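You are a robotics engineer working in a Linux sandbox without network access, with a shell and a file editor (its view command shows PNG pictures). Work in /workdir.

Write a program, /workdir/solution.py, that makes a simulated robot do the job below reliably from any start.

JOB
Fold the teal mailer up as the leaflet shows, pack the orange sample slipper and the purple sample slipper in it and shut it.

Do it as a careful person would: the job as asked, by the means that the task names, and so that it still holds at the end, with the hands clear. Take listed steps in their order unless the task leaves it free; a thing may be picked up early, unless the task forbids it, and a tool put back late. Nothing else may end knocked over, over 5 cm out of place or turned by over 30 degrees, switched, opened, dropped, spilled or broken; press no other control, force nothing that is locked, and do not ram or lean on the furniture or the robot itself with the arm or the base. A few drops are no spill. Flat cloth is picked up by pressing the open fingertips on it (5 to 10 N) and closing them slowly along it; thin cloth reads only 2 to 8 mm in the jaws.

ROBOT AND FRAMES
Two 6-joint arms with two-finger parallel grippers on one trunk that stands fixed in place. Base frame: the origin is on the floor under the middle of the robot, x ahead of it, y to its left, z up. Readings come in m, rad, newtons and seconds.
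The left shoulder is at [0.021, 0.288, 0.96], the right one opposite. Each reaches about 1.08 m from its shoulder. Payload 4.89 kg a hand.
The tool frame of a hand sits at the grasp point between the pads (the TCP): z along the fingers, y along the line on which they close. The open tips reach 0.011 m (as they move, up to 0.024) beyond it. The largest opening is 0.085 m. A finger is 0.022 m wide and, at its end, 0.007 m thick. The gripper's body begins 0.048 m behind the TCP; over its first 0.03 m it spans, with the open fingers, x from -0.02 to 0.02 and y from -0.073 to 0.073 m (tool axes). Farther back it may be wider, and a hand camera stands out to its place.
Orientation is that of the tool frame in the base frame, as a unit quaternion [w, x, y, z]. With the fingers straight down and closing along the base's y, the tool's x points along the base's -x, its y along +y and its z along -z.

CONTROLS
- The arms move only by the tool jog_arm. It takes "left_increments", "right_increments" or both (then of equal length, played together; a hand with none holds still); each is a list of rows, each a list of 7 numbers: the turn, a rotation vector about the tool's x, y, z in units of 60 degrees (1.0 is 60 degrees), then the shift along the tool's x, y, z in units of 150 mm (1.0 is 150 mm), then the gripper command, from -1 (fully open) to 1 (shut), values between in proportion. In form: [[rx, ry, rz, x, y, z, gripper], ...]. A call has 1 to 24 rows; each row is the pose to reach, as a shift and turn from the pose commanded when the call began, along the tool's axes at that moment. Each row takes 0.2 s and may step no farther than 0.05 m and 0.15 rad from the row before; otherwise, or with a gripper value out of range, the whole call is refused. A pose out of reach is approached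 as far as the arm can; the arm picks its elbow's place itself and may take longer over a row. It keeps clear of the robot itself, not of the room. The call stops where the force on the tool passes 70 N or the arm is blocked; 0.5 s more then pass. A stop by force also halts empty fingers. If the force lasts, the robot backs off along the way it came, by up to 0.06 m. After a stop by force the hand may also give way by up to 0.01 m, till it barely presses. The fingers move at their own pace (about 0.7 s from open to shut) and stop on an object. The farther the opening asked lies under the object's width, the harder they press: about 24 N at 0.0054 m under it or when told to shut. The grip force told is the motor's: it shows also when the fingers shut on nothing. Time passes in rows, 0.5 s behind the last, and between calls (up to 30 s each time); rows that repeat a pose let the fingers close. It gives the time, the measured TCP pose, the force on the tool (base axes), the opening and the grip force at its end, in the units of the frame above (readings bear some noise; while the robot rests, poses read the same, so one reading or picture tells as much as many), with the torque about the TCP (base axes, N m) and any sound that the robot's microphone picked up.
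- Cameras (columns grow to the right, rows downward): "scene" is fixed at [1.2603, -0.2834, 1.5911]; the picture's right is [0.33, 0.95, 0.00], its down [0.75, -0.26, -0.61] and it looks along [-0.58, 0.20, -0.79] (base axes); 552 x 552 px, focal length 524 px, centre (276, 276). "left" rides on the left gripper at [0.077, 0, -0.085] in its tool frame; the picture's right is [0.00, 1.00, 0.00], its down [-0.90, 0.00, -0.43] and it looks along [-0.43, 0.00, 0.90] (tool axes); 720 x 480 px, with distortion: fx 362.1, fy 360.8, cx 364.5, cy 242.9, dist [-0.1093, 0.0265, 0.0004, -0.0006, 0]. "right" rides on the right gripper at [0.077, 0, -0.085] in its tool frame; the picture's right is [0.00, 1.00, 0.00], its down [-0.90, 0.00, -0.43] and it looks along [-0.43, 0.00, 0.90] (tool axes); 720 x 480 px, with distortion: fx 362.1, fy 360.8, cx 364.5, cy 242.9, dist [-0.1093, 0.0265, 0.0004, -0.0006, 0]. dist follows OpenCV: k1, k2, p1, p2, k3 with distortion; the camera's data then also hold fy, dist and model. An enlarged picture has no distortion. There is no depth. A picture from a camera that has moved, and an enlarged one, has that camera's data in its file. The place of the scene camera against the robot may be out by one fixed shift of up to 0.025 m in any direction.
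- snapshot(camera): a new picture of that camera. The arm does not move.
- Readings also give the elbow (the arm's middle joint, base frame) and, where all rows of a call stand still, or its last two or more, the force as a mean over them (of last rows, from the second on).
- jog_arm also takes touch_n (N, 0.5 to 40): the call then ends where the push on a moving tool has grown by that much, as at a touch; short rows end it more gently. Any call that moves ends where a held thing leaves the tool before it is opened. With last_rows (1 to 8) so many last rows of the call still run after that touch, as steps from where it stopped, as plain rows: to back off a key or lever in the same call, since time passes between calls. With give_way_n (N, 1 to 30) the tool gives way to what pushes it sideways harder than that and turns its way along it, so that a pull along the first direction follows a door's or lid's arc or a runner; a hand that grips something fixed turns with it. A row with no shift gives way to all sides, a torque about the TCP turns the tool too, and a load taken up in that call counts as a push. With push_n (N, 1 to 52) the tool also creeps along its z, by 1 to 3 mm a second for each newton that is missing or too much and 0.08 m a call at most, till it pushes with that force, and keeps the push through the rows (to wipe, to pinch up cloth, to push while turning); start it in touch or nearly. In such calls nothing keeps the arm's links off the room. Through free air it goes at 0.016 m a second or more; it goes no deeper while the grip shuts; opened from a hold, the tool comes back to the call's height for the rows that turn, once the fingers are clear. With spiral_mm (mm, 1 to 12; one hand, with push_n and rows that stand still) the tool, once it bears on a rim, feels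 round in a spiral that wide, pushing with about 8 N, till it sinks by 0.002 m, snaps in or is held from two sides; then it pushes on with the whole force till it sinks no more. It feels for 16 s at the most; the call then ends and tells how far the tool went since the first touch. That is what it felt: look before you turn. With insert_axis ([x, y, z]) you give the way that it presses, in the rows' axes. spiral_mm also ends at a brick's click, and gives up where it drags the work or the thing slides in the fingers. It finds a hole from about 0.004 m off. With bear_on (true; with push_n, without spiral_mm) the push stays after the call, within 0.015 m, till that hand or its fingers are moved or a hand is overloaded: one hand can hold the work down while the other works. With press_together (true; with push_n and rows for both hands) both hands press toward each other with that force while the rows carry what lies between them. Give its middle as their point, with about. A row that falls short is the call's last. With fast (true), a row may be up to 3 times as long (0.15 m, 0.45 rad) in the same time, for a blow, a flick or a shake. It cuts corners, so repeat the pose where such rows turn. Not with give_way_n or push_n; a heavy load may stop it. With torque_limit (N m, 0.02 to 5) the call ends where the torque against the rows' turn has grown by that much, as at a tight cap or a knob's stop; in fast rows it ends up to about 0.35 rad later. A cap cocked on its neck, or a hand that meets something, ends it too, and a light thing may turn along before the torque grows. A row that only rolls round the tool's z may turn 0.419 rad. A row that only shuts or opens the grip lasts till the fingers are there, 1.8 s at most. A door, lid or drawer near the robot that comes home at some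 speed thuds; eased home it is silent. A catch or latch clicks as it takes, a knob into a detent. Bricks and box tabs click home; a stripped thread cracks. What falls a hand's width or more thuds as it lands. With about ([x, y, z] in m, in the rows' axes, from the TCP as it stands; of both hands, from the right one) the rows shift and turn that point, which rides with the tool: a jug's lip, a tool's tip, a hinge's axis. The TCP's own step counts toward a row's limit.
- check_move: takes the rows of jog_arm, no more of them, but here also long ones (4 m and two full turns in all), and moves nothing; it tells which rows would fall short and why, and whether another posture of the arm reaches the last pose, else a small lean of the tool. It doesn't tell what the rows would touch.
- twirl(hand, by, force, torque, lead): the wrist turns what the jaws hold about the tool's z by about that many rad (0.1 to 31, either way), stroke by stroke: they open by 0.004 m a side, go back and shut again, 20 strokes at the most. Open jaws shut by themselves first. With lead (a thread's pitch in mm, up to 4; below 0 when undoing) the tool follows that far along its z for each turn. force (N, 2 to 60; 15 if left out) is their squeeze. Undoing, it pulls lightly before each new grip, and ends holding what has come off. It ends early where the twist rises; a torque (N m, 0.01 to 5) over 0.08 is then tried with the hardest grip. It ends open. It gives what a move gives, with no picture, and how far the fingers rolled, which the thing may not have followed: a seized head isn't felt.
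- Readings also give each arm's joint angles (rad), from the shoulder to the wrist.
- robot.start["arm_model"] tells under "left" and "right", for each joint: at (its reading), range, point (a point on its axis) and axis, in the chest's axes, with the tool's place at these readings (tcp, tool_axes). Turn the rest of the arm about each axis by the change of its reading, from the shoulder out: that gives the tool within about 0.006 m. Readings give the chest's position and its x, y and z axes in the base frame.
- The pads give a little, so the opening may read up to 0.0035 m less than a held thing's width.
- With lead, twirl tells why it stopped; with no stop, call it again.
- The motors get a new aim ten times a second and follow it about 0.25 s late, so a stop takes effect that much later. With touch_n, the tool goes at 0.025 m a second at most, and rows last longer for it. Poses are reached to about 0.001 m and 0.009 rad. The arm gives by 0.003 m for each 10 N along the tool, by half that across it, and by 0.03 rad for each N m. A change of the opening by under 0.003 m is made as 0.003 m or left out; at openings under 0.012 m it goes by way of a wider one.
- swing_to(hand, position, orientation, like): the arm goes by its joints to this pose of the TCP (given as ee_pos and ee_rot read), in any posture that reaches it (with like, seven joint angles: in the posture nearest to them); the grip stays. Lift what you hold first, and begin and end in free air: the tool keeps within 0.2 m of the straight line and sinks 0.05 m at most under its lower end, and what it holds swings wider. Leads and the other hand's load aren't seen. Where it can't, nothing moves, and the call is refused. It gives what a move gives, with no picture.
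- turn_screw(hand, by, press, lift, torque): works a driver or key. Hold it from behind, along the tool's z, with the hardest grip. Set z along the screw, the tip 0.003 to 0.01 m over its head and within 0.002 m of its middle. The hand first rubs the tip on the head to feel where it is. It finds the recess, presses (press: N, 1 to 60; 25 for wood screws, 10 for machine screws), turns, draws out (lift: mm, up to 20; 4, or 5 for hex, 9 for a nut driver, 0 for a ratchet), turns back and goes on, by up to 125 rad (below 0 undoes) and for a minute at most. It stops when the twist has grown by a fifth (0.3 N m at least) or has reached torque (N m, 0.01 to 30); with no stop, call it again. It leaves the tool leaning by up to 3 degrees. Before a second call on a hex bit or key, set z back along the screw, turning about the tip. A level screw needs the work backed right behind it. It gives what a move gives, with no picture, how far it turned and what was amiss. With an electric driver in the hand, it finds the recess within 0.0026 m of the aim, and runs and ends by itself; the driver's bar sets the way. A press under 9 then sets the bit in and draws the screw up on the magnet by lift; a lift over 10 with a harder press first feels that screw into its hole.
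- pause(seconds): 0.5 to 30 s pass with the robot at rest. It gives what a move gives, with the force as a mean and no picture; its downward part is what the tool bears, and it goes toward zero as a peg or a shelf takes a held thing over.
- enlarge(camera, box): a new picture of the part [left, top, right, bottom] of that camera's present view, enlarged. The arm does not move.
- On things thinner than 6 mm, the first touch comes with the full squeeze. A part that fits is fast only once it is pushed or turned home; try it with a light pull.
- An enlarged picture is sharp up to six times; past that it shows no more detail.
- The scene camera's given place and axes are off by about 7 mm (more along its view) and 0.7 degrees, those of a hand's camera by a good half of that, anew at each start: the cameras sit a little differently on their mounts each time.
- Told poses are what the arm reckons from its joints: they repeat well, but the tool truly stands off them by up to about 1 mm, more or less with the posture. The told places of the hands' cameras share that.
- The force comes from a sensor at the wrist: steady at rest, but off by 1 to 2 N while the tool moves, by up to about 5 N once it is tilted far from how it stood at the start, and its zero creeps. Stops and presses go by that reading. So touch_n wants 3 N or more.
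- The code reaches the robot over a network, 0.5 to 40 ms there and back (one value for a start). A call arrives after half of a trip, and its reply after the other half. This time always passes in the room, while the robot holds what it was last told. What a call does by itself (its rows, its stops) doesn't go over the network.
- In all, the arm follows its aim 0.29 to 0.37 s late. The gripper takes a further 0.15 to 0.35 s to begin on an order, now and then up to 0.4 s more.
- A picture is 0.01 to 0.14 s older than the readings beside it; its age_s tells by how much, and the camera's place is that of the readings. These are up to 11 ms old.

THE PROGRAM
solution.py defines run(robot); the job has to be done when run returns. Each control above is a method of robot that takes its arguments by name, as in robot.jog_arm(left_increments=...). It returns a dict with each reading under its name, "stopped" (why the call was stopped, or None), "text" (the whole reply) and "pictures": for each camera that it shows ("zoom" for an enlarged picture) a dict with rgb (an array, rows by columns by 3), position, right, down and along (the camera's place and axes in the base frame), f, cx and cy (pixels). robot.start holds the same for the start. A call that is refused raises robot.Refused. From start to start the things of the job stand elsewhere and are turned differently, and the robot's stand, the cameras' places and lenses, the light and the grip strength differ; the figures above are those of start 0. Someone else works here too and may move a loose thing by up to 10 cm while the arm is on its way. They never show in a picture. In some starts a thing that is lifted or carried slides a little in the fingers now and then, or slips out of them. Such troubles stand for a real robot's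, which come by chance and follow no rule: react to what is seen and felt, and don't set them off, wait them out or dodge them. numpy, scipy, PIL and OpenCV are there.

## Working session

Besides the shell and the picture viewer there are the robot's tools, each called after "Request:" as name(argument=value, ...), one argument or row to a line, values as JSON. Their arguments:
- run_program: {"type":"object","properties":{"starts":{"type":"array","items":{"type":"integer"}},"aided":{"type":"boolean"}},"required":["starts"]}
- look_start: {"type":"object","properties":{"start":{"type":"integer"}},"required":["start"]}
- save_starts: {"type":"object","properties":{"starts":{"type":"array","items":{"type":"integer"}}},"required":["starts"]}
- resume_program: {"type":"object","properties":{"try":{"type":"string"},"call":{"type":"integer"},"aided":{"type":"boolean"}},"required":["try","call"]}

Start 0 reads:
t: 0.0
left_ee_pos: [0.5914, 0.121, 1.0611]
left_ee_rot: [0.0, 0.0, 1.0, 0.0]
left_ft_force: [0.0, 0.0, 0.0]
left_torque: [0.0, 0.0, 0.0]
left_width: 0.0852
left_grasp_force: 0.1
left_joint angles: [0.291, 0.258, 0.0, 1.485, 1.744, 1.571, 0.29]
left_elbow: [0.1619, 0.3819, 1.371]
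right_ee_pos: [0.5914, -0.3574, 1.0738]
right_ee_rot: [0.0, -0.001, 1.0, 0.0]
right_ft_force: [0.0, 0.0, 0.0]
right_torque: [0.0, 0.0, 0.0]
right_width: 0.0852
right_grasp_force: 0.1
right_joint angles: [-0.136, 0.075, 0.0, 1.669, 1.745, 1.571, -0.136]
right_elbow: [0.093, -0.4172, 1.3841]
chest position: [-0.0001, -0.0, 0.96]
chest axes: [[1.0, -0.0003, 0.0], [0.0003, 1.0, 0.0], [0.0, 0.0, 1.0]]
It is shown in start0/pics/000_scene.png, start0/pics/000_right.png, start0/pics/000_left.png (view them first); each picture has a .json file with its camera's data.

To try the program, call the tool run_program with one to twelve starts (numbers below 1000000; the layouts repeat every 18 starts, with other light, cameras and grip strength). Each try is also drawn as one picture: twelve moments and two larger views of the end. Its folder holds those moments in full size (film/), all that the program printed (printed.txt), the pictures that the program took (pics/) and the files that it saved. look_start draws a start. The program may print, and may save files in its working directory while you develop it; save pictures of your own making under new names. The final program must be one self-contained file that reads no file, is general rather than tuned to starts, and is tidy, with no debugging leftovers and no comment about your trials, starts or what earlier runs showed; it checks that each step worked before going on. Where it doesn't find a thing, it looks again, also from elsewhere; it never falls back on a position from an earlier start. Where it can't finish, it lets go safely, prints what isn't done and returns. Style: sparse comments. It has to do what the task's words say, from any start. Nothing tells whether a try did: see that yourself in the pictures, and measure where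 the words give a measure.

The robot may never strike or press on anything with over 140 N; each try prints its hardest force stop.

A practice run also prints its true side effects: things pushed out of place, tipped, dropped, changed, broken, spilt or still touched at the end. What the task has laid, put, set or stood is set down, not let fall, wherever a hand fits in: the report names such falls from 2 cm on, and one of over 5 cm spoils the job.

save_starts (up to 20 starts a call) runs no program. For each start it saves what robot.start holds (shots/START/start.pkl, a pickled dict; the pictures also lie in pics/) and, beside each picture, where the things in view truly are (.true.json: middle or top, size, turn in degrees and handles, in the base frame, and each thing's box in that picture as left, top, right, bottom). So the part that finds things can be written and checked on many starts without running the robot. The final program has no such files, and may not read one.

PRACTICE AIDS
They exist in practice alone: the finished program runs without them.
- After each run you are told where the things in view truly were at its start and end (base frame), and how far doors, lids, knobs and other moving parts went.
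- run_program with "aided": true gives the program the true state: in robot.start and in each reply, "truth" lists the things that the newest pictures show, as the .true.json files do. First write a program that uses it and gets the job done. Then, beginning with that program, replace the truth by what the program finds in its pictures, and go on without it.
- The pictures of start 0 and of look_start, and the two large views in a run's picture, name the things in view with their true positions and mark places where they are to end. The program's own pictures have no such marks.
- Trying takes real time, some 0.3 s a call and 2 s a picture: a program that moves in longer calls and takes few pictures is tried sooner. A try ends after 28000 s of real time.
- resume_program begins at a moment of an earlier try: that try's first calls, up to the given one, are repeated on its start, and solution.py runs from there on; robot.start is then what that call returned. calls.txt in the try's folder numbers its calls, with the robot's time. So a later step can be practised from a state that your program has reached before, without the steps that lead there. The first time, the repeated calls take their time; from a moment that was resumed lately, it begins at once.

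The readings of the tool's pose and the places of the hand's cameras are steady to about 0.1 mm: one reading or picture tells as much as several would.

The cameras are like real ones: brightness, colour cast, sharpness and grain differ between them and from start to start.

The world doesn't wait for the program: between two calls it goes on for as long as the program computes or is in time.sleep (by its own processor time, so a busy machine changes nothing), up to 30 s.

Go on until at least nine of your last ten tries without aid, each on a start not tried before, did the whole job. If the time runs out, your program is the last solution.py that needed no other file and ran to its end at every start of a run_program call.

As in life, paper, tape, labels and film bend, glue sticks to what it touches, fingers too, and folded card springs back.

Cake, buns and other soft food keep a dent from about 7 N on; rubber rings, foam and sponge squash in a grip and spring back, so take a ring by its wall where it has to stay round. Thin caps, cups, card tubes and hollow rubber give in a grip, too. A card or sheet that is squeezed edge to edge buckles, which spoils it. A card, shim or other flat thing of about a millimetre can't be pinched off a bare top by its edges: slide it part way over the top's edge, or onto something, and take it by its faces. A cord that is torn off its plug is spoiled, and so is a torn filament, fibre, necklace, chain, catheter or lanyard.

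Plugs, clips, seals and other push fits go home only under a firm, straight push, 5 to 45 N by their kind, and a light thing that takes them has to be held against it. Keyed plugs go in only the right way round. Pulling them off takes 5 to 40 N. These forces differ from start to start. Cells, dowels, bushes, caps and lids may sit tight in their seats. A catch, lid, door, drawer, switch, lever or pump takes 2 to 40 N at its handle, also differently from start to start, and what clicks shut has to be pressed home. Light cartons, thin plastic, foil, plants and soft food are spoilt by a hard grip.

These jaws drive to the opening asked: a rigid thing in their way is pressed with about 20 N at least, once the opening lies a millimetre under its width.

```bash
cd /workdir; ls -laR . | head -60; cat start0/pics/*.json; nproc; free -g; python3 -c "import numpy, scipy, cv2; print(numpy.__version__, scipy.__version__, cv2.__version__)"
```

```text
.:
total 16
drwxr-xr-x  4 agent agent 4096 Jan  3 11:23 .
drwxr-xr-x 22 root  root  4096 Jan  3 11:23 ..
drwxr-xr-x  2 agent agent 4096 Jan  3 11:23 pics
drwxr-xr-x  3 agent agent 4096 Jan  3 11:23 start0

./pics:
total 8
drwxr-xr-x 2 agent agent 4096 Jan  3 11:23 .
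drwxr-xr-x 4 agent agent 4096 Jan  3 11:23 ..

./start0:
total 12
drwxr-xr-x 3 agent agent 4096 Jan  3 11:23 .
drwxr-xr-x 4 agent agent 4096 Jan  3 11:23 ..
drwxr-xr-x 2 agent agent 4096 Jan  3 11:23 pics

./start0/pics:
total 1352
drwxr-xr-x 2 agent agent   4096 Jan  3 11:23 .
drwxr-xr-x 3 agent agent   4096 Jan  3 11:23 ..
-rw-r--r-- 1 agent agent    276 Jan  1  1970 000_left.json
-rw-r--r-- 1 agent agent 469946 Jan  1  1970 000_left.png
-rw-r--r-- 1 agent agent    276 Jan  1  1970 000_right.json
-rw-r--r-- 1 agent agent 455253 Jan  1  1970 000_right.png
-rw-r--r-- 1 agent agent    195 Jan  1  1970 000_scene.json
-rw-r--r-- 1 agent agent 432238 Jan  1  1970 000_scene.png
{"position": [0.5146, 0.1215, 1.1463], "right": [0.0018, 1.0, -0.0004], "down": [0.9031, -0.0015, 0.4294], "along": [0.4294, -0.0011, -0.9031], "f": 362.1, "cx": 364.5, "cy": 242.9, "fy": 360.8, "dist": [-0.1093, 0.0265, 0.0004, -0.0006, 0], "model": "radial", "age_s": 0.029}{"position": [0.5135, -0.3581, 1.1575], "right": [0.0003, 1.0, -0.0011], "down": [0.9031, 0.0002, 0.4293], "along": [0.4293, -0.0011, -0.9031], "f": 362.1, "cx": 364.5, "cy": 242.9, "fy": 360.8, "dist": [-0.1093, 0.0265, 0.0004, -0.0006, 0], "model": "radial", "age_s": 0.018}{"position": [1.2603, -0.2834, 1.5911], "right": [0.3251, 0.9457, 0.0], "down": [0.7494, -0.2577, -0.61], "along": [-0.5768, 0.1983, -0.7924], "f": 524.3, "cx": 276.0, "cy": 276.0, "age_s": 0.09}2
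               total        used        free      shared  buff/cache   available
Mem:               3           0           3           0           0           3
Swap:              0           0           0
2.3.5 1.16.1 4.12.0
```

View /workdir/start0/pics/000_scene.png

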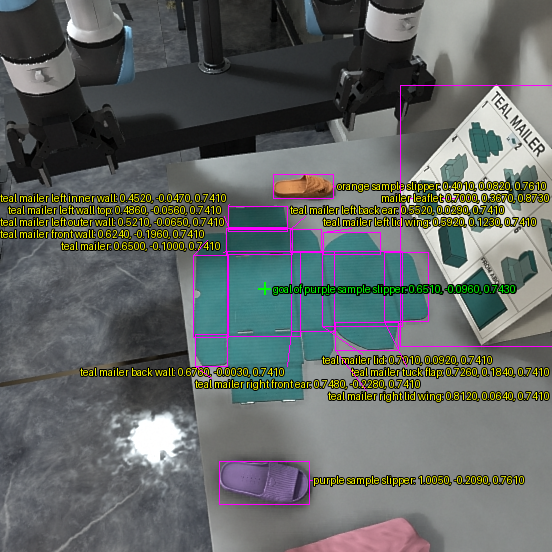

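View /workdir/start0/pics/000_right.png

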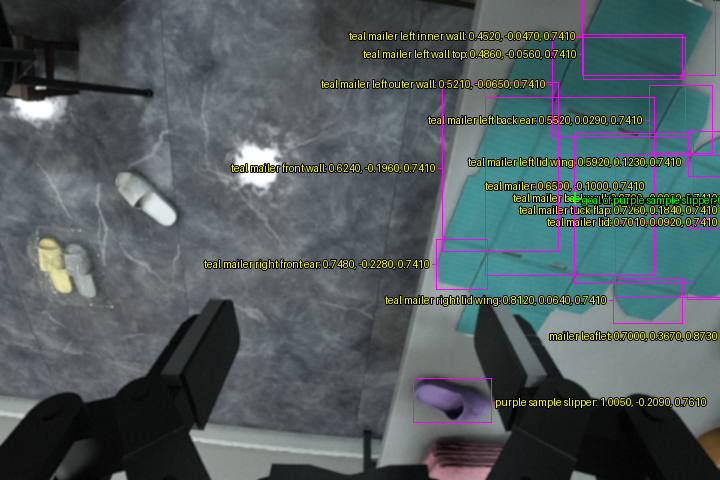

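View /workdir/start0/pics/000_left.png

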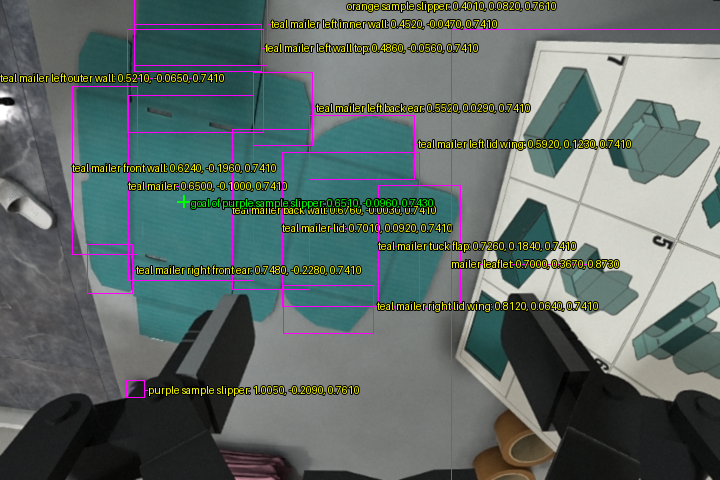

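Request:
save_starts(
  starts=[0,1,2,3,4,5,6,7,8,9,10,11,12,13,14,15,16,17],
)

```text
shots/0: start.pkl, pics/000_scene.true.json, pics/000_right.true.json, pics/000_left.true.json
shots/1: start.pkl, pics/000_scene.true.json, pics/000_right.true.json, pics/000_left.true.json
shots/2: start.pkl, pics/000_scene.true.json, pics/000_right.true.json, pics/000_left.true.json
shots/3: start.pkl, pics/000_scene.true.json, pics/000_right.true.json, pics/000_left.true.json
shots/4: start.pkl, pics/000_scene.true.json, pics/000_right.true.json, pics/000_left.true.json
shots/5: start.pkl, pics/000_scene.true.json, pics/000_right.true.json, pics/000_left.true.json
shots/6: start.pkl, pics/000_scene.true.json, pics/000_right.true.json, pics/000_left.true.json
shots/7: start.pkl, pics/000_scene.true.json, pics/000_right.true.json, pics/000_left.true.json
shots/8: start.pkl, pics/000_scene.true.json, pics/000_right.true.json, pics/000_left.true.json
shots/9: start.pkl, pics/000_scene.true.json, pics/000_right.true.json, pics/000_left.true.json
shots/10: start.pkl, pics/000_scene.true.json, pics/000_right.true.json, pics/000_left.true.json
shots/11: start.pkl, pics/000_scene.true.json, pics/000_right.true.json, pics/000_left.true.json
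shots/12: start.pkl, pics/000_scene.true.json, pics/000_right.true.json, pics/000_left.true.json
shots/13: start.pkl, pics/000_scene.true.json, pics/000_right.true.json, pics/000_left.true.json
shots/14: start.pkl, pics/000_scene.true.json, pics/000_right.true.json, pics/000_left.true.json
shots/15: start.pkl, pics/000_scene.true.json, pics/000_right.true.json, pics/000_left.true.json
shots/16: start.pkl, pics/000_scene.true.json, pics/000_right.true.json, pics/000_left.true.json
shots/17: start.pkl, pics/000_scene.true.json, pics/000_right.true.json, pics/000_left.true.json
```

```bash
cd /workdir; ls -R shots/0; cat shots/0/pics/000_scene.true.json; echo; python3 -c "
import pickle
d=pickle.load(open('shots/0/start.pkl','rb'))
for k,v in d.items():
    if k=='pictures':
        for c,p in v.items(): print(c,{a:(b.shape if hasattr(b,'shape') else b) for a,b in p.items()})
    else: print(k,repr(v))
"
```

```text
shots/0:
pics
start.pkl

shots/0/pics:
000_left.json
000_left.png
000_left.true.json
000_right.json
000_right.png
000_right.true.json
000_scene.json
000_scene.png
000_scene.true.json
{"time_s": 0.0, "things": [{"name": "teal mailer", "centre": [0.65, -0.1, 0.741], "size": [0.201, 0.135, 0.003], "yaw": -15.0, "tilt": 0, "foot_top_z": [0.74, 0.743], "box": [227, 251, 300, 336]}, {"name": "orange sample slipper", "centre": [0.401, 0.082, 0.761], "size": [0.055, 0.139, 0.041], "yaw": -14.0, "tilt": 0, "foot_top_z": [0.74, 0.781], "box": [273, 174, 333, 198]}, {"name": "teal mailer inside", "top": [0.651, -0.096, 0.743], "size": [0.157, 0.108], "yaw": -15.0}, {"name": "purple sample slipper", "centre": [1.005, -0.209, 0.761], "size": [0.055, 0.139, 0.041], "yaw": -27.0, "tilt": 0, "foot_top_z": [0.74, 0.781], "box": [219, 461, 309, 504]}, {"name": "teal mailer left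 lid wing", "centre": [0.592, 0.123, 0.741], "handles": [[0.573, 0.143, 0.741]], "moves": "turns", "axis": [0.26, 0.97, 0.0], "pivot": [0.615, 0.114, 0.741], "now": 0.0, "shut_open": [90.0, 0.0], "box": [323, 232, 380, 254]}, {"name": "teal mailer left back ear", "centre": [0.552, 0.029, 0.741], "handles": [[0.527, 0.031, 0.741]], "moves": "turns", "axis": [0.26, 0.97, 0.0], "pivot": [0.582, 0.023, 0.741], "now": 0.0, "shut_open": [90.0, 0.0], "box": [290, 229, 321, 252]}, {"name": "teal mailer lid", "centre": [0.701, 0.092, 0.741], "moves": "turns", "axis": [0.97, -0.26, 0.0], "pivot": [0.684, 0.028, 0.741], "now": -0.0, "shut_open": [90.0, 0.0], "box": [322, 251, 402, 326]}, {"name": "teal mailer tuck flap", "centre": [0.726, 0.184, 0.741], "handles": [[0.731, 0.204, 0.741]], "moves": "turns", "axis": [0.97, -0.26, 0.0], "pivot": [0.718, 0.155, 0.741], "now": -0.0, "shut_open": [90.0, 0.0], "box": [384, 252, 428, 321]}, {"name": "teal mailer back wall", "centre": [0.676, -0.003, 0.741], "moves": "turns", "axis": [0.97, -0.26, 0.0], "pivot": [0.668, -0.034, 0.741], "now": -0.0, "shut_open": [90.0, 0.0], "box": [291, 251, 334, 331]}, {"name": "mailer leaflet", "centre": [0.7, 0.367, 0.873], "size": [0.42, 0.193, 0.265], "yaw": -6.0, "tilt": 0, "foot_top_z": [0.74, 1.005], "box": [400, 85, 552, 346]}, {"name": "teal mailer front wall", "centre": [0.624, -0.196, 0.741], "moves": "turns", "axis": [-0.97, 0.26, 0.0], "pivot": [0.633, -0.165, 0.741], "now": 0.0, "shut_open": [90.0, 0.0], "box": [193, 255, 228, 337]}, {"name": "teal mailer left outer wall", "centre": [0.521, -0.065, 0.741], "moves": "turns", "axis": [0.26, 0.97, 0.0], "pivot": [0.553, -0.074, 0.741], "now": 0.0, "shut_open": [90.0, 0.0], "box": [226, 228, 292, 254]}, {"name": "teal mailer left wall top", "centre":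 [0.486, -0.056, 0.741], "moves": "turns", "axis": [0.26, 0.97, 0.0], "pivot": [0.49, -0.057, 0.741], "now": 0.0, "shut_open": [90.0, 0.0], "box": [228, 227, 287, 231]}, {"name": "teal mailer left inner wall", "centre": [0.452, -0.047, 0.741], "handles": [[0.429, -0.04, 0.741]], "moves": "turns", "axis": [0.26, 0.97, 0.0], "pivot": [0.483, -0.055, 0.741], "now": 0.0, "shut_open": [90.0, 0.0], "box": [228, 206, 287, 229]}, {"name": "teal mailer right front ear", "centre": [0.748, -0.228, 0.741], "handles": [[0.773, -0.231, 0.741]], "moves": "turns", "axis": [-0.26, -0.97, 0.0], "pivot": [0.718, -0.222, 0.741], "now": -0.0, "shut_open": [90.0, 0.0], "box": [195, 334, 227, 366]}, {"name": "teal mailer right lid wing", "centre": [0.812, 0.064, 0.741], "handles": [[0.838, 0.072, 0.741]], "moves": "turns", "axis": [-0.26, -0.97, 0.0], "pivot": [0.787, 0.067, 0.741], "now": 0.0, "shut_open": [90.0, 0.0], "box": [335, 322, 398, 350]}]}
stopped None
text 't: 0.0\nleft_ee_pos: [0.5914, 0.121, 1.0611]\nleft_ee_rot: [0.0, 0.0, 1.0, 0.0]\nleft_ft_force: [0.0, 0.0, 0.0]\nleft_torque: [0.0, 0.0, 0.0]\nleft_width: 0.0852\nleft_grasp_force: 0.1\nleft_joint angles: [0.291, 0.258, 0.0, 1.485, 1.744, 1.571, 0.29]\nleft_elbow: [0.1619, 0.3819, 1.371]\nright_ee_pos: [0.5914, -0.3574, 1.0738]\nright_ee_rot: [0.0, -0.001, 1.0, 0.0]\nright_ft_force: [0.0, 0.0, 0.0]\nright_torque: [0.0, 0.0, 0.0]\nright_width: 0.0852\nright_grasp_force: 0.1\nright_joint angles: [-0.136, 0.075, 0.0, 1.669, 1.745, 1.571, -0.136]\nright_elbow: [0.093, -0.4172, 1.3841]\nchest position: [-0.0001, -0.0, 0.96]\nchest axes: [[1.0, -0.0003, 0.0], [0.0003, 1.0, 0.0], [0.0, 0.0, 1.0]]'
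t 0.0
left_ee_pos [0.5914, 0.121, 1.0611]
left_ee_rot [0.0, 0.0, 1.0, 0.0]
left_ft_force [0.0, 0.0, 0.0]
left_torque [0.0, 0.0, 0.0]
left_width 0.0852
left_grasp_force 0.1
left_joint angles [0.291, 0.258, 0.0, 1.485, 1.744, 1.571, 0.29]
left_elbow [0.1619, 0.3819, 1.371]
right_ee_pos [0.5914, -0.3574, 1.0738]
right_ee_rot [0.0, -0.001, 1.0, 0.0]
right_ft_force [0.0, 0.0, 0.0]
right_torque [0.0, 0.0, 0.0]
right_width 0.0852
right_grasp_force 0.1
right_joint angles [-0.136, 0.075, 0.0, 1.669, 1.745, 1.571, -0.136]
right_elbow [0.093, -0.4172, 1.3841]
chest position [-0.0001, -0.0, 0.96]
chest axes [[1.0, -0.0003, 0.0], [0.0003, 1.0, 0.0], [0.0, 0.0, 1.0]]
scene {'position': (3,), 'right': (3,), 'down': (3,), 'along': (3,), 'f': 524.3, 'cx': 276.0, 'cy': 276.0, 'age_s': 0.09, 'rgb': (552, 552, 3)}
right {'position': (3,), 'right': (3,), 'down': (3,), 'along': (3,), 'f': 362.1, 'cx': 364.5, 'cy': 242.9, 'fy': 360.8, 'dist': (5,), 'model': 'radial', 'age_s': 0.018, 'rgb': (480, 720, 3)}
left {'position': (3,), 'right': (3,), 'down': (3,), 'along': (3,), 'f': 362.1, 'cx': 364.5, 'cy': 242.9, 'fy': 360.8, 'dist': (5,), 'model': 'radial', 'age_s': 0.029, 'rgb': (480, 720, 3)}
arm_model {'left': {'at': [0.2906, 0.25813, 0.0, 1.48615, 1.74411, 1.5708, 0.29025], 'range': [[-2.96706, 2.96706], [-1.65806, 1.95477], [0.0, 0.0], [0.03491, 2.86234], [-1.15192, 4.76475], [-2.96706, 2.96706], [-3.05433, 3.05433]], 'point': [[0.06, 0.42, 0.0], [0.0205, 0.2878, 0.0], [0.0205, 0.2878, 0.0], [0.162, 0.3822, 0.4109], [0.5319, 0.2716, 0.3432], [0.4955, 0.1499, 0.3432], [0.5913, 0.1212, 0.2432]], 'axis': [[0.0, 0.0, -1.0], [0.2865, 0.9581, 0.0], [0.0, 0.0, 0.0], [0.2865, 0.9581, 0.0], [-0.2865, -0.9581, 0.0], [0.9581, -0.2865, -0.0003], [0.0003, -0.0002, 1.0]], 'slides': [False, False, False, False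, False, False, False], 'tcp': [0.5913, 0.1213, 0.1011], 'tool_axes': [[-1.0, 0.0004, 0.0003], [0.0004, 1.0, 0.0002], [-0.0003, 0.0002, -1.0]]}, 'right': {'at': [-0.13544, 0.07557, 0.0, 1.66906, 1.74463, 1.57167, -0.13648], 'range': [[-2.96706, 2.96706], [-1.65806, 1.95477], [0.0, 0.0], [0.03491, 2.86234], [-1.15192, 4.76475], [-2.96706, 2.96706], [-3.05433, 3.05433]], 'point': [[0.06, -0.42, 0.0], [0.0786, -0.2833, 0.0], [0.0786, -0.2833, 0.0], [0.0928, -0.4174, 0.4238], [0.4753, -0.4695, 0.3559], [0.4925, -0.3437, 0.3559], [0.5915, -0.3573, 0.2559]], 'axis': [[0.0, 0.0, 1.0], [0.135, 0.9908, 0.0], [0.0, 0.0, 0.0], [0.135, 0.9908, 0.0], [-0.135, -0.9908, 0.0], [-0.9909, 0.135, 0.0002], [-0.0003, -0.0008, -1.0]], 'slides': [False, False, False, False, False, False, False], 'tcp': [0.5915, -0.3574, 0.1139], 'tool_axes': [[-1.0, -0.0012, 0.0003], [-0.0012, 1.0, -0.0008], [-0.0003, -0.0008, -1.0]]}}
```

```bash
cd /workdir; python3 -c "
from PIL import Image
for n,rng in enumerate([range(0,9),range(9,18)]):
    W=Image.new('RGB',(552*3,552*3))
    for k,i in enumerate(rng):
        W.paste(Image.open(f'shots/{i}/pics/000_scene.png'),(552*(k%3),552*(k//3)))
    W.save(f'pics/all{n}.png')
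"
```

```text
(no output)
```

View /workdir/pics/all0.png

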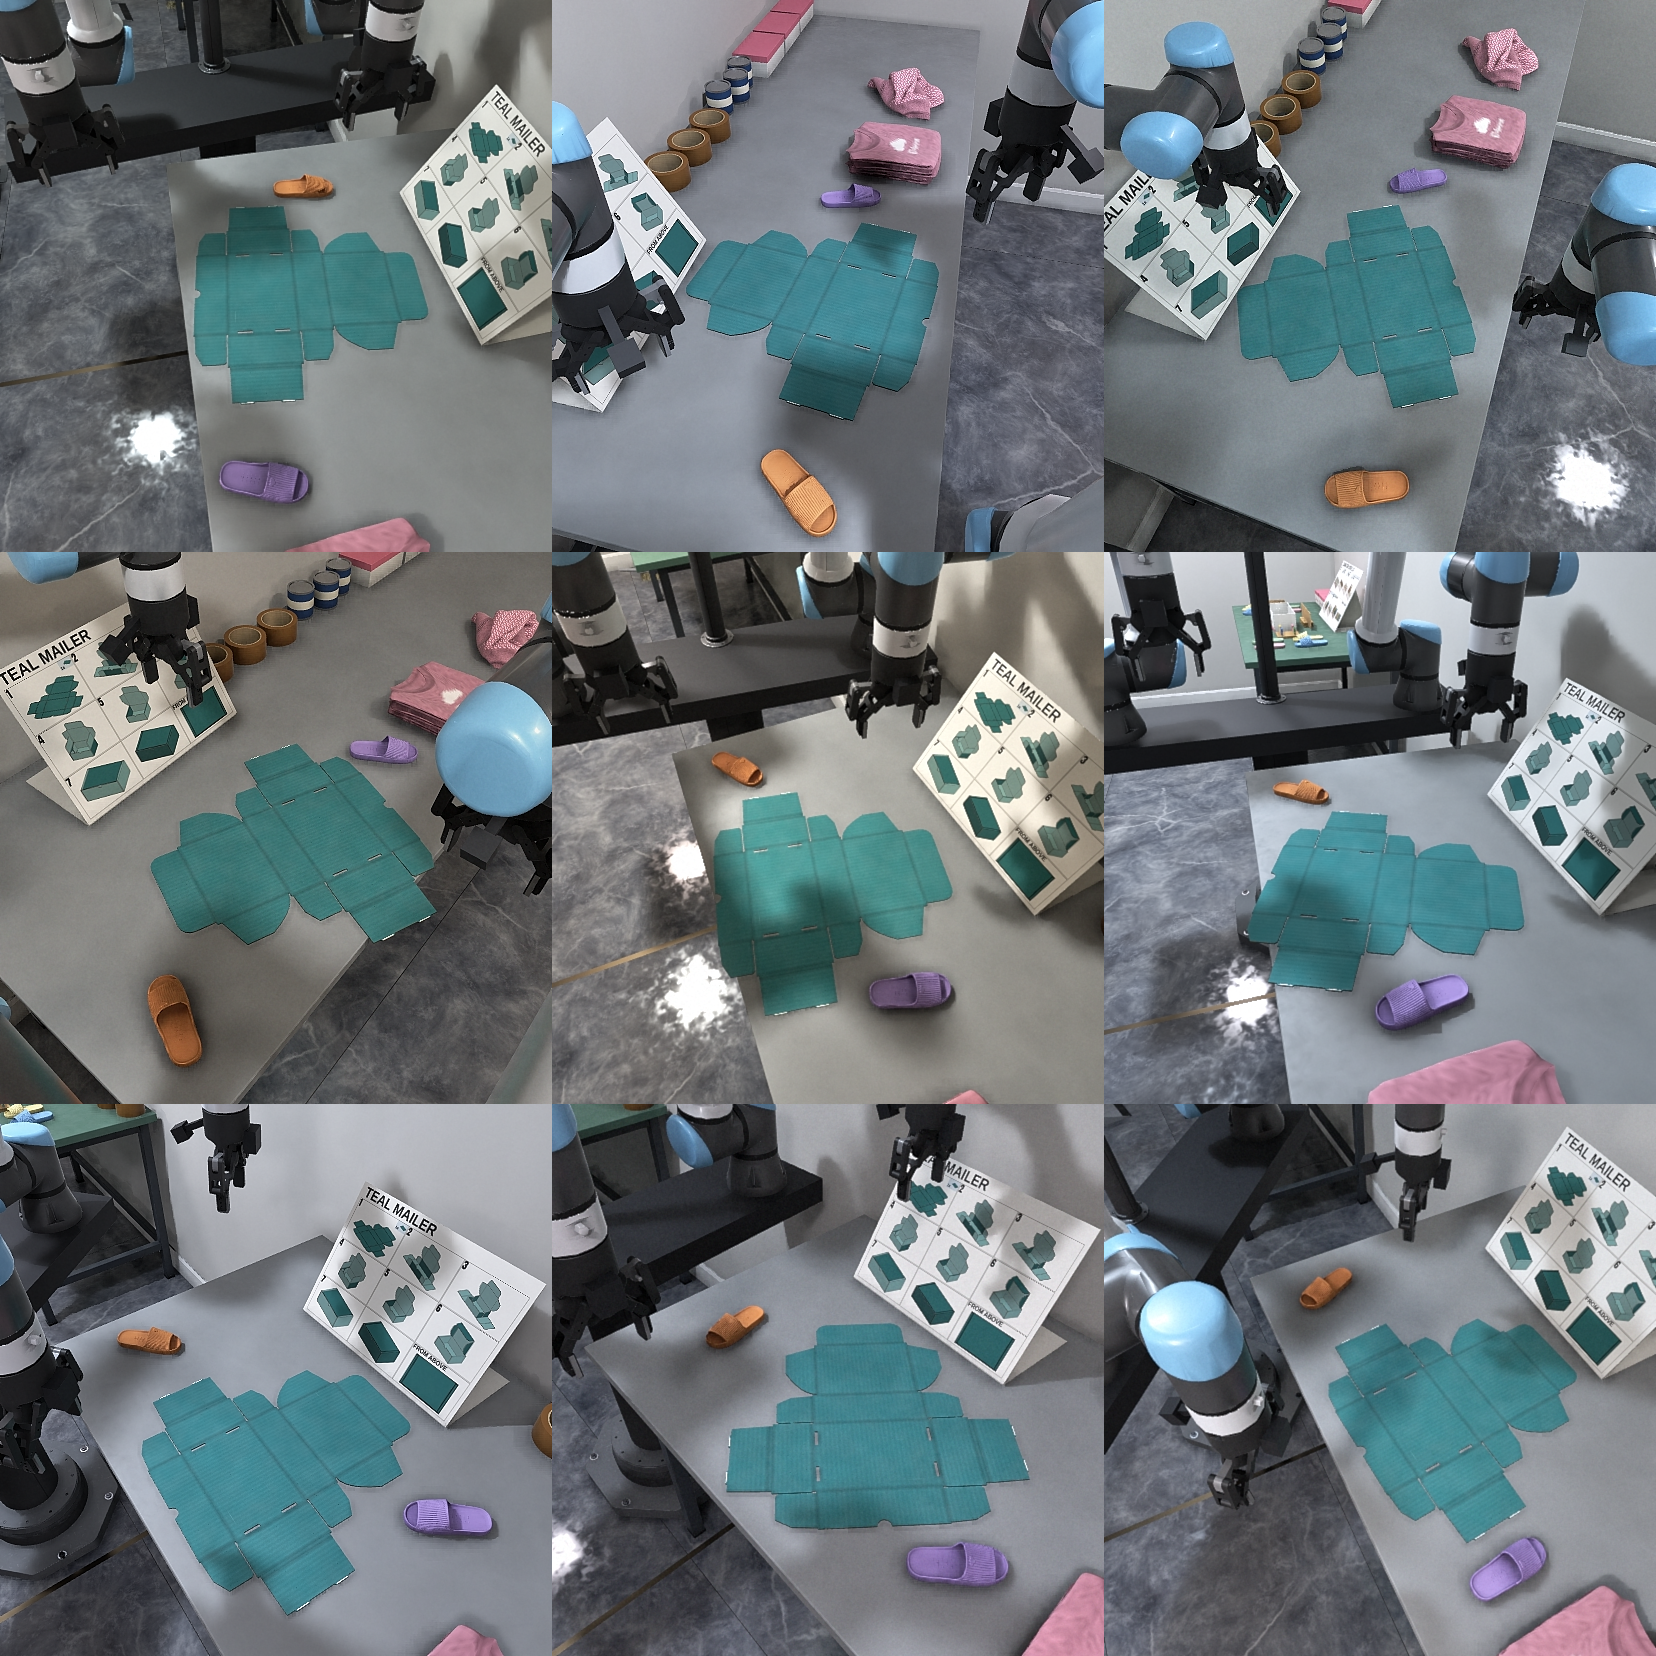

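View /workdir/pics/all1.png

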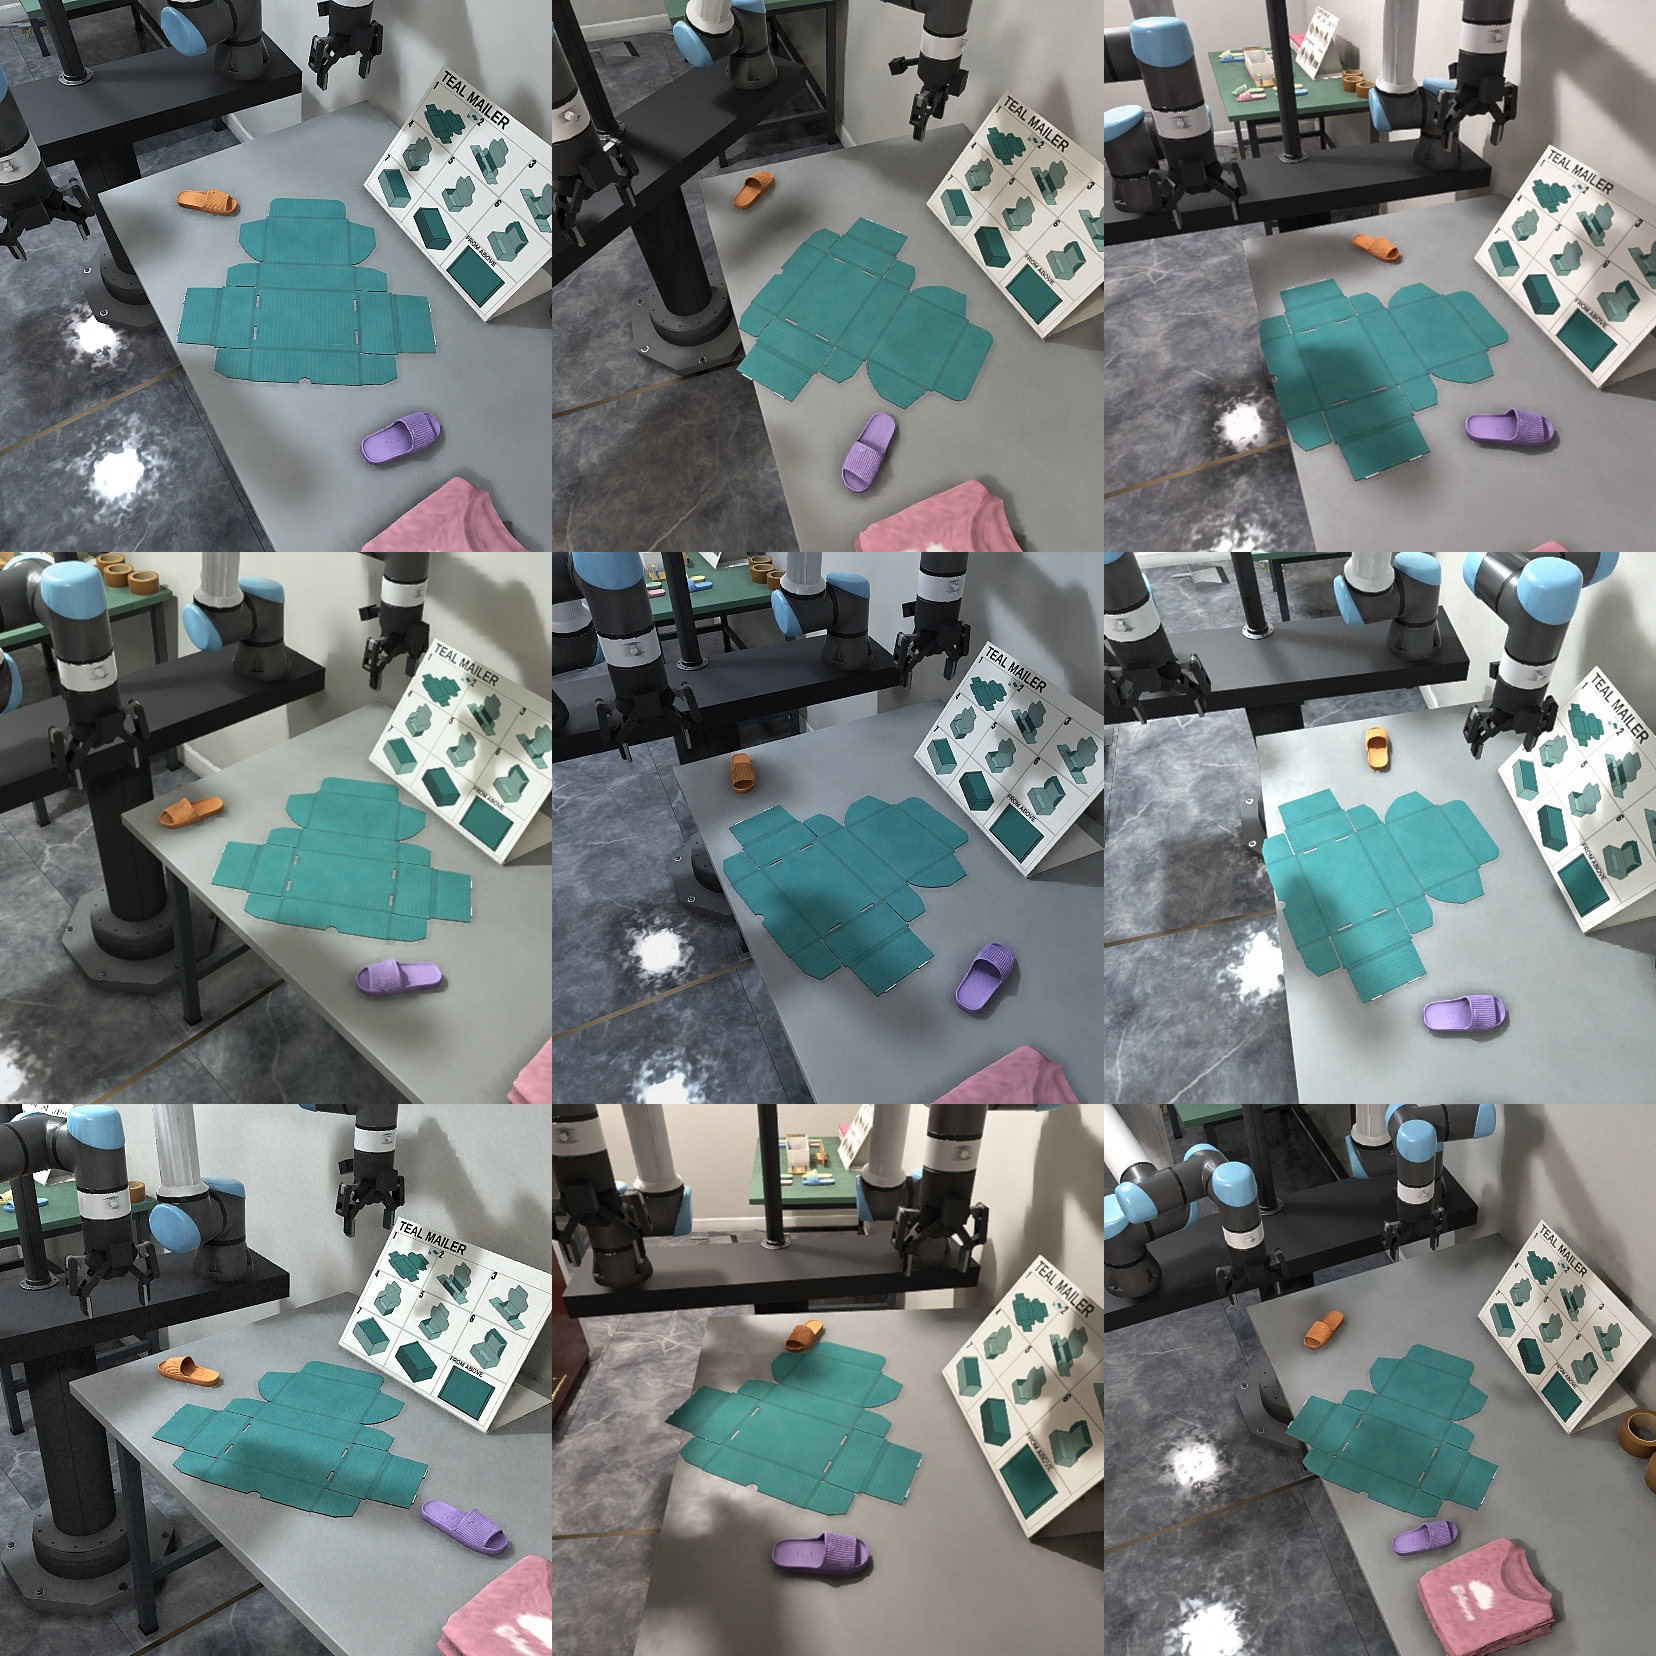

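```bash
cd /workdir; python3 -c "
import json,pickle
for i in range(18):
    T={}
    for c in ['scene','left','right']:
        for t in json.load(open(f'shots/{i}/pics/000_{c}.true.json'))['things']: T[t['name']]=t
    d=pickle.load(open(f'shots/{i}/start.pkl','rb'))
    m=T['teal mailer']
    print(i,'M',m['centre'],m['size'],m['yaw'],'lid',T['teal mailer lid']['centre'][:2],'| chest',d['chest position'],d['chest axes'][0], d['left_ee_pos'],d['right_ee_pos'])
    for n,t in T.items():
        if not n.startswith('teal'): print('     ',n,t['centre'],t['size'],t['yaw'])
"
```

```text
0 M [0.65, -0.1, 0.741] [0.201, 0.135, 0.003] -15.0 lid [0.701, 0.092] | chest [-0.0001, -0.0, 0.96] [1.0, -0.0003, 0.0] [0.5914, 0.121, 1.0611] [0.5914, -0.3574, 1.0738]
      orange sample slipper [0.401, 0.082, 0.761] [0.055, 0.139, 0.041] -14.0
      purple sample slipper [1.005, -0.209, 0.761] [0.055, 0.139, 0.041] -27.0
      mailer leaflet [0.7, 0.367, 0.873] [0.42, 0.193, 0.265] -6.0Traceback (most recent call last):
  File "<string>", line 9, in <module>
    print(i,'M',m['centre'],m['size'],m['yaw'],'lid',T['teal mailer lid']['centre'][:2],'| chest',d['chest position'],d['chest axes'][0], d['left_ee_pos'],d['right_ee_pos'])
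                                                     ~^^^^^^^^^^^^^^^^^^^
KeyError: 'teal mailer lid'
```

```bash
cd /workdir; python3 -c "
import json,pickle
for i in range(18):
    T={}
    for c in ['scene','left','right']:
        for t in json.load(open(f'shots/{i}/pics/000_{c}.true.json'))['things']: T[t['name']]=t
    d=pickle.load(open(f'shots/{i}/start.pkl','rb'))
    m=T['teal mailer']
    print(i,'M',m['centre'],m['size'],m['yaw'],'| chest',d['chest position'],d['chest axes'][0], d['left_ee_pos'],d['right_ee_pos'], d['pictures']['scene']['position'])
    for n,t in T.items():
        if not n.startswith('teal'): print('     ',n,t.get('centre'),t.get('size'),t.get('yaw'))
"
```

```text
0 M [0.65, -0.1, 0.741] [0.201, 0.135, 0.003] -15.0 | chest [-0.0001, -0.0, 0.96] [1.0, -0.0003, 0.0] [0.5914, 0.121, 1.0611] [0.5914, -0.3574, 1.0738] [ 1.2603 -0.2834  1.5911]
      orange sample slipper [0.401, 0.082, 0.761] [0.055, 0.139, 0.041] -14.0
      purple sample slipper [1.005, -0.209, 0.761] [0.055, 0.139, 0.041] -27.0
      mailer leaflet [0.7, 0.367, 0.873] [0.42, 0.193, 0.265] -6.0
1 M [0.662, -0.501, 0.741] [0.201, 0.135, 0.003] -53.0 | chest [0.0, 0.0001, 0.9598] [1.0, 0.0003, 0.0] [0.5546, -0.0841, 0.9936] [0.467, -0.575, 1.0701] [ 0.1242 -0.068   1.4776]
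      orange sample slipper [0.421, -0.221, 0.761] [0.055, 0.139, 0.041] 97.0
      purple sample slipper [0.932, -0.678, 0.761] [0.055, 0.139, 0.041] 154.0
      mailer leaflet [0.909, -0.122, 0.873] [0.42, 0.193, 0.265] -47.0
2 M [0.733, 0.081, 0.741] [0.201, 0.135, 0.003] 28.0 | chest [-0.0001, -0.0, 0.96] [1.0, 0.0, 0.0] [0.674, 0.3282, 1.0069] [0.5934, -0.1938, 0.9834] [ 0.1691 -0.0403  1.6433]
      orange sample slipper [0.35, 0.03, 0.761] [0.055, 0.139, 0.041] 21.0
      purple sample slipper [1.052, 0.111, 0.761] [0.055, 0.139, 0.041] 29.0
      mailer leaflet [0.745, 0.487, 0.873] [0.42, 0.193, 0.265] -5.0
3 M [0.785, 0.005, 0.741] [0.201, 0.135, 0.003] 67.0 | chest [0.0, -0.0001, 0.9599] [1.0, -0.0003, 0.0] [0.6387, 0.2069, 1.0436] [0.6199, -0.3005, 1.0628] [ 0.2033 -0.3707  1.5411]
      orange sample slipper [0.351, -0.039, 0.761] [0.055, 0.139, 0.041] -25.0
      purple sample slipper [1.021, 0.041, 0.761] [0.055, 0.139, 0.041] -147.0
      mailer leaflet [0.714, 0.454, 0.873] [0.42, 0.193, 0.265] 2.0
4 M [0.698, 0.018, 0.741] [0.201, 0.135, 0.003] -5.0 | chest [-0.0, -0.0001, 0.9599] [1.0, -0.0005, 0.0] [0.618, 0.2369, 1.0393] [0.5389, -0.1525, 1.0767] [ 1.1703 -0.025   1.5775]
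      orange sample slipper [0.366, -0.021, 0.761] [0.055, 0.139, 0.041] -50.0
      purple sample slipper [0.955, 0.184, 0.761] [0.055, 0.139, 0.041] -9.0
      mailer leaflet [0.656, 0.509, 0.873] [0.42, 0.193, 0.265] 12.0
5 M [0.745, 0.02, 0.741] [0.201, 0.135, 0.003] -24.0 | chest [-0.0001, -0.0, 0.96] [1.0, -0.0005, 0.0] [0.7202, 0.2854, 0.9812] [0.5199, -0.2084, 1.0798] [ 1.4509 -0.1063  1.3367]
      orange sample slipper [0.413, 0.004, 0.761] [0.055, 0.139, 0.041] -38.0
      purple sample slipper [1.035, 0.071, 0.761] [0.055, 0.139, 0.041] -174.0
      mailer leaflet [0.748, 0.515, 0.873] [0.42, 0.193, 0.265] 0.0
6 M [0.746, -0.161, 0.741] [0.201, 0.135, 0.003] -43.0 | chest [-0.0001, 0.0001, 0.96] [1.0, 0.0005, 0.0] [0.6258, 0.2153, 1.0532] [0.5565, -0.3086, 0.9917] [ 0.9357 -0.6323  1.5337]
      orange sample slipper [0.459, 0.104, 0.761] [0.055, 0.139, 0.041] -86.0
      purple sample slipper [1.091, -0.156, 0.761] [0.055, 0.139, 0.041] 99.0
      mailer leaflet [0.975, 0.24, 0.873] [0.42, 0.193, 0.265] -38.0
7 M [0.805, 0.007, 0.741] [0.201, 0.135, 0.003] 46.0 | chest [-0.0, 0.0001, 0.96] [1.0, -0.0003, 0.0] [0.6343, 0.2983, 1.0387] [0.6037, -0.2698, 1.0289] [ 1.1277 -0.4692  1.4847]
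      orange sample slipper [0.405, 0.052, 0.761] [0.055, 0.139, 0.041] -176.0
      purple sample slipper [1.013, -0.065, 0.761] [0.055, 0.139, 0.041] -48.0
      mailer leaflet [0.68, 0.409, 0.873] [0.42, 0.193, 0.265] -8.0
8 M [0.709, -0.325, 0.741] [0.201, 0.135, 0.003] -44.0 | chest [-0.0001, 0.0, 0.96] [1.0, 0.0, 0.0] [0.6206, -0.0566, 0.9793] [0.5468, -0.5864, 0.9944] [ 0.7897 -0.8108  1.6154]
      orange sample slipper [0.427, -0.06, 0.761] [0.055, 0.139, 0.041] 153.0
      purple sample slipper [0.908, -0.556, 0.761] [0.055, 0.139, 0.041] -43.0
      mailer leaflet [0.959, 0.076, 0.873] [0.42, 0.193, 0.265] -47.0
9 M [0.831, 0.201, 0.741] [0.201, 0.135, 0.003] 61.0 | chest [-0.0001, -0.0001, 0.9601] [1.0, -0.0004, 0.0] [0.5131, 0.4455, 1.0019] [0.6657, -0.158, 0.9786] [ 1.2567 -0.0757  1.5512]
      orange sample slipper [0.461, 0.15, 0.761] [0.055, 0.139, 0.041] -39.0
      purple sample slipper [1.103, 0.227, 0.761] [0.055, 0.139, 0.041] -4.0
      mailer leaflet [0.779, 0.593, 0.873] [0.42, 0.193, 0.265] 0.0
10 M [0.674, -0.111, 0.741] [0.201, 0.135, 0.003] -89.0 | chest [-0.0, -0.0002, 0.96] [1.0, 0.0005, 0.0] [0.7043, 0.21, 0.9799] [0.4621, -0.3782, 1.0722] [ 1.0194 -0.638   1.5494]
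      orange sample slipper [0.34, 0.062, 0.761] [0.055, 0.139, 0.041] 6.0
      purple sample slipper [0.9, -0.351, 0.761] [0.055, 0.139, 0.041] -177.0
      mailer leaflet [0.949, 0.212, 0.873] [0.42, 0.193, 0.265] -33.0
11 M [0.716, -0.053, 0.741] [0.201, 0.135, 0.003] 5.0 | chest [-0.0001, -0.0001, 0.9599] [1.0, 0.0, 0.0] [0.5968, 0.2304, 1.0801] [0.554, -0.2377, 0.9874] [ 1.3228 -0.1659  1.3783]
      orange sample slipper [0.396, 0.114, 0.761] [0.055, 0.139, 0.041] -58.0
      purple sample slipper [0.952, 0.162, 0.761] [0.055, 0.139, 0.041] -20.0
      mailer leaflet [0.709, 0.436, 0.873] [0.42, 0.193, 0.265] 4.0
12 M [0.749, 0.092, 0.741] [0.201, 0.135, 0.003] 41.0 | chest [-0.0, 0.0, 0.96] [1.0, 0.0, 0.0] [0.6142, 0.3179, 1.0321] [0.5901, -0.2638, 1.0511] [ 1.4584 -0.6042  1.6565]
      orange sample slipper [0.415, -0.026, 0.761] [0.055, 0.139, 0.041] 172.0
      purple sample slipper [0.982, 0.007, 0.761] [0.055, 0.139, 0.041] 149.0
      mailer leaflet [0.707, 0.479, 0.873] [0.42, 0.193, 0.265] -6.0
13 M [0.779, 0.025, 0.741] [0.201, 0.135, 0.003] 13.0 | chest [0.0, -0.0001, 0.96] [1.0, -0.0003, 0.0] [0.6144, 0.3189, 1.0173] [0.6291, -0.1846, 1.011] [ 1.3574 -0.2254  1.4689]
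      orange sample slipper [0.4, -0.007, 0.761] [0.055, 0.139, 0.041] -103.0
      purple sample slipper [1.065, 0.185, 0.761] [0.055, 0.139, 0.041] 26.0
      mailer leaflet [0.713, 0.483, 0.873] [0.42, 0.193, 0.265] -1.0
14 M [0.732, 0.121, 0.741] [0.201, 0.135, 0.003] 14.0 | chest [0.0001, -0.0001, 0.96] [1.0, -0.0004, 0.0] [0.672, 0.4211, 0.993] [0.5488, -0.1163, 1.0549] [1.2116 0.1137 1.5597]
      orange sample slipper [0.388, 0.255, 0.761] [0.055, 0.139, 0.041] 83.0
      purple sample slipper [1.028, 0.281, 0.761] [0.055, 0.139, 0.041] -6.0
      mailer leaflet [0.715, 0.627, 0.873] [0.42, 0.193, 0.265] 3.0
15 M [0.729, 0.195, 0.741] [0.201, 0.135, 0.003] 35.0 | chest [0.0002, 0.0001, 0.96] [1.0, 0.0, 0.0] [0.5155, 0.512, 1.0287] [0.5593, -0.0243, 1.0051] [ 1.6166 -0.3625  1.4999]
      orange sample slipper [0.405, 0.159, 0.761] [0.055, 0.139, 0.041] 123.0
      purple sample slipper [1.037, 0.318, 0.761] [0.055, 0.139, 0.041] -74.0
      mailer leaflet [0.652, 0.613, 0.873] [0.42, 0.193, 0.265] 4.0
16 M [0.693, -0.048, 0.741] [0.201, 0.135, 0.003] 56.0 | chest [0.0001, -0.0001, 0.9598] [1.0, 0.0003, 0.0] [0.6535, 0.2039, 1.0444] [0.5887, -0.3013, 1.067] [ 1.3337 -0.1003  1.369 ]
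      orange sample slipper [0.363, 0.027, 0.761] [0.055, 0.139, 0.041] -125.0
      purple sample slipper [0.947, -0.03, 0.761] [0.055, 0.139, 0.041] -10.0
      mailer leaflet [0.765, 0.386, 0.873] [0.42, 0.193, 0.265] -3.0
17 M [0.802, -0.006, 0.741] [0.201, 0.135, 0.003] 41.0 | chest [-0.0, -0.0001, 0.9601] [1.0, 0.0, 0.0] [0.5326, 0.1748, 1.0489] [0.528, -0.188, 1.0537] [ 1.7138 -0.4001  2.1439]
      orange sample slipper [0.399, -0.01, 0.761] [0.055, 0.139, 0.041] -145.0
      purple sample slipper [1.039, -0.03, 0.761] [0.055, 0.139, 0.041] -7.0
      mailer leaflet [0.719, 0.472, 0.873] [0.42, 0.193, 0.265] 1.0
```

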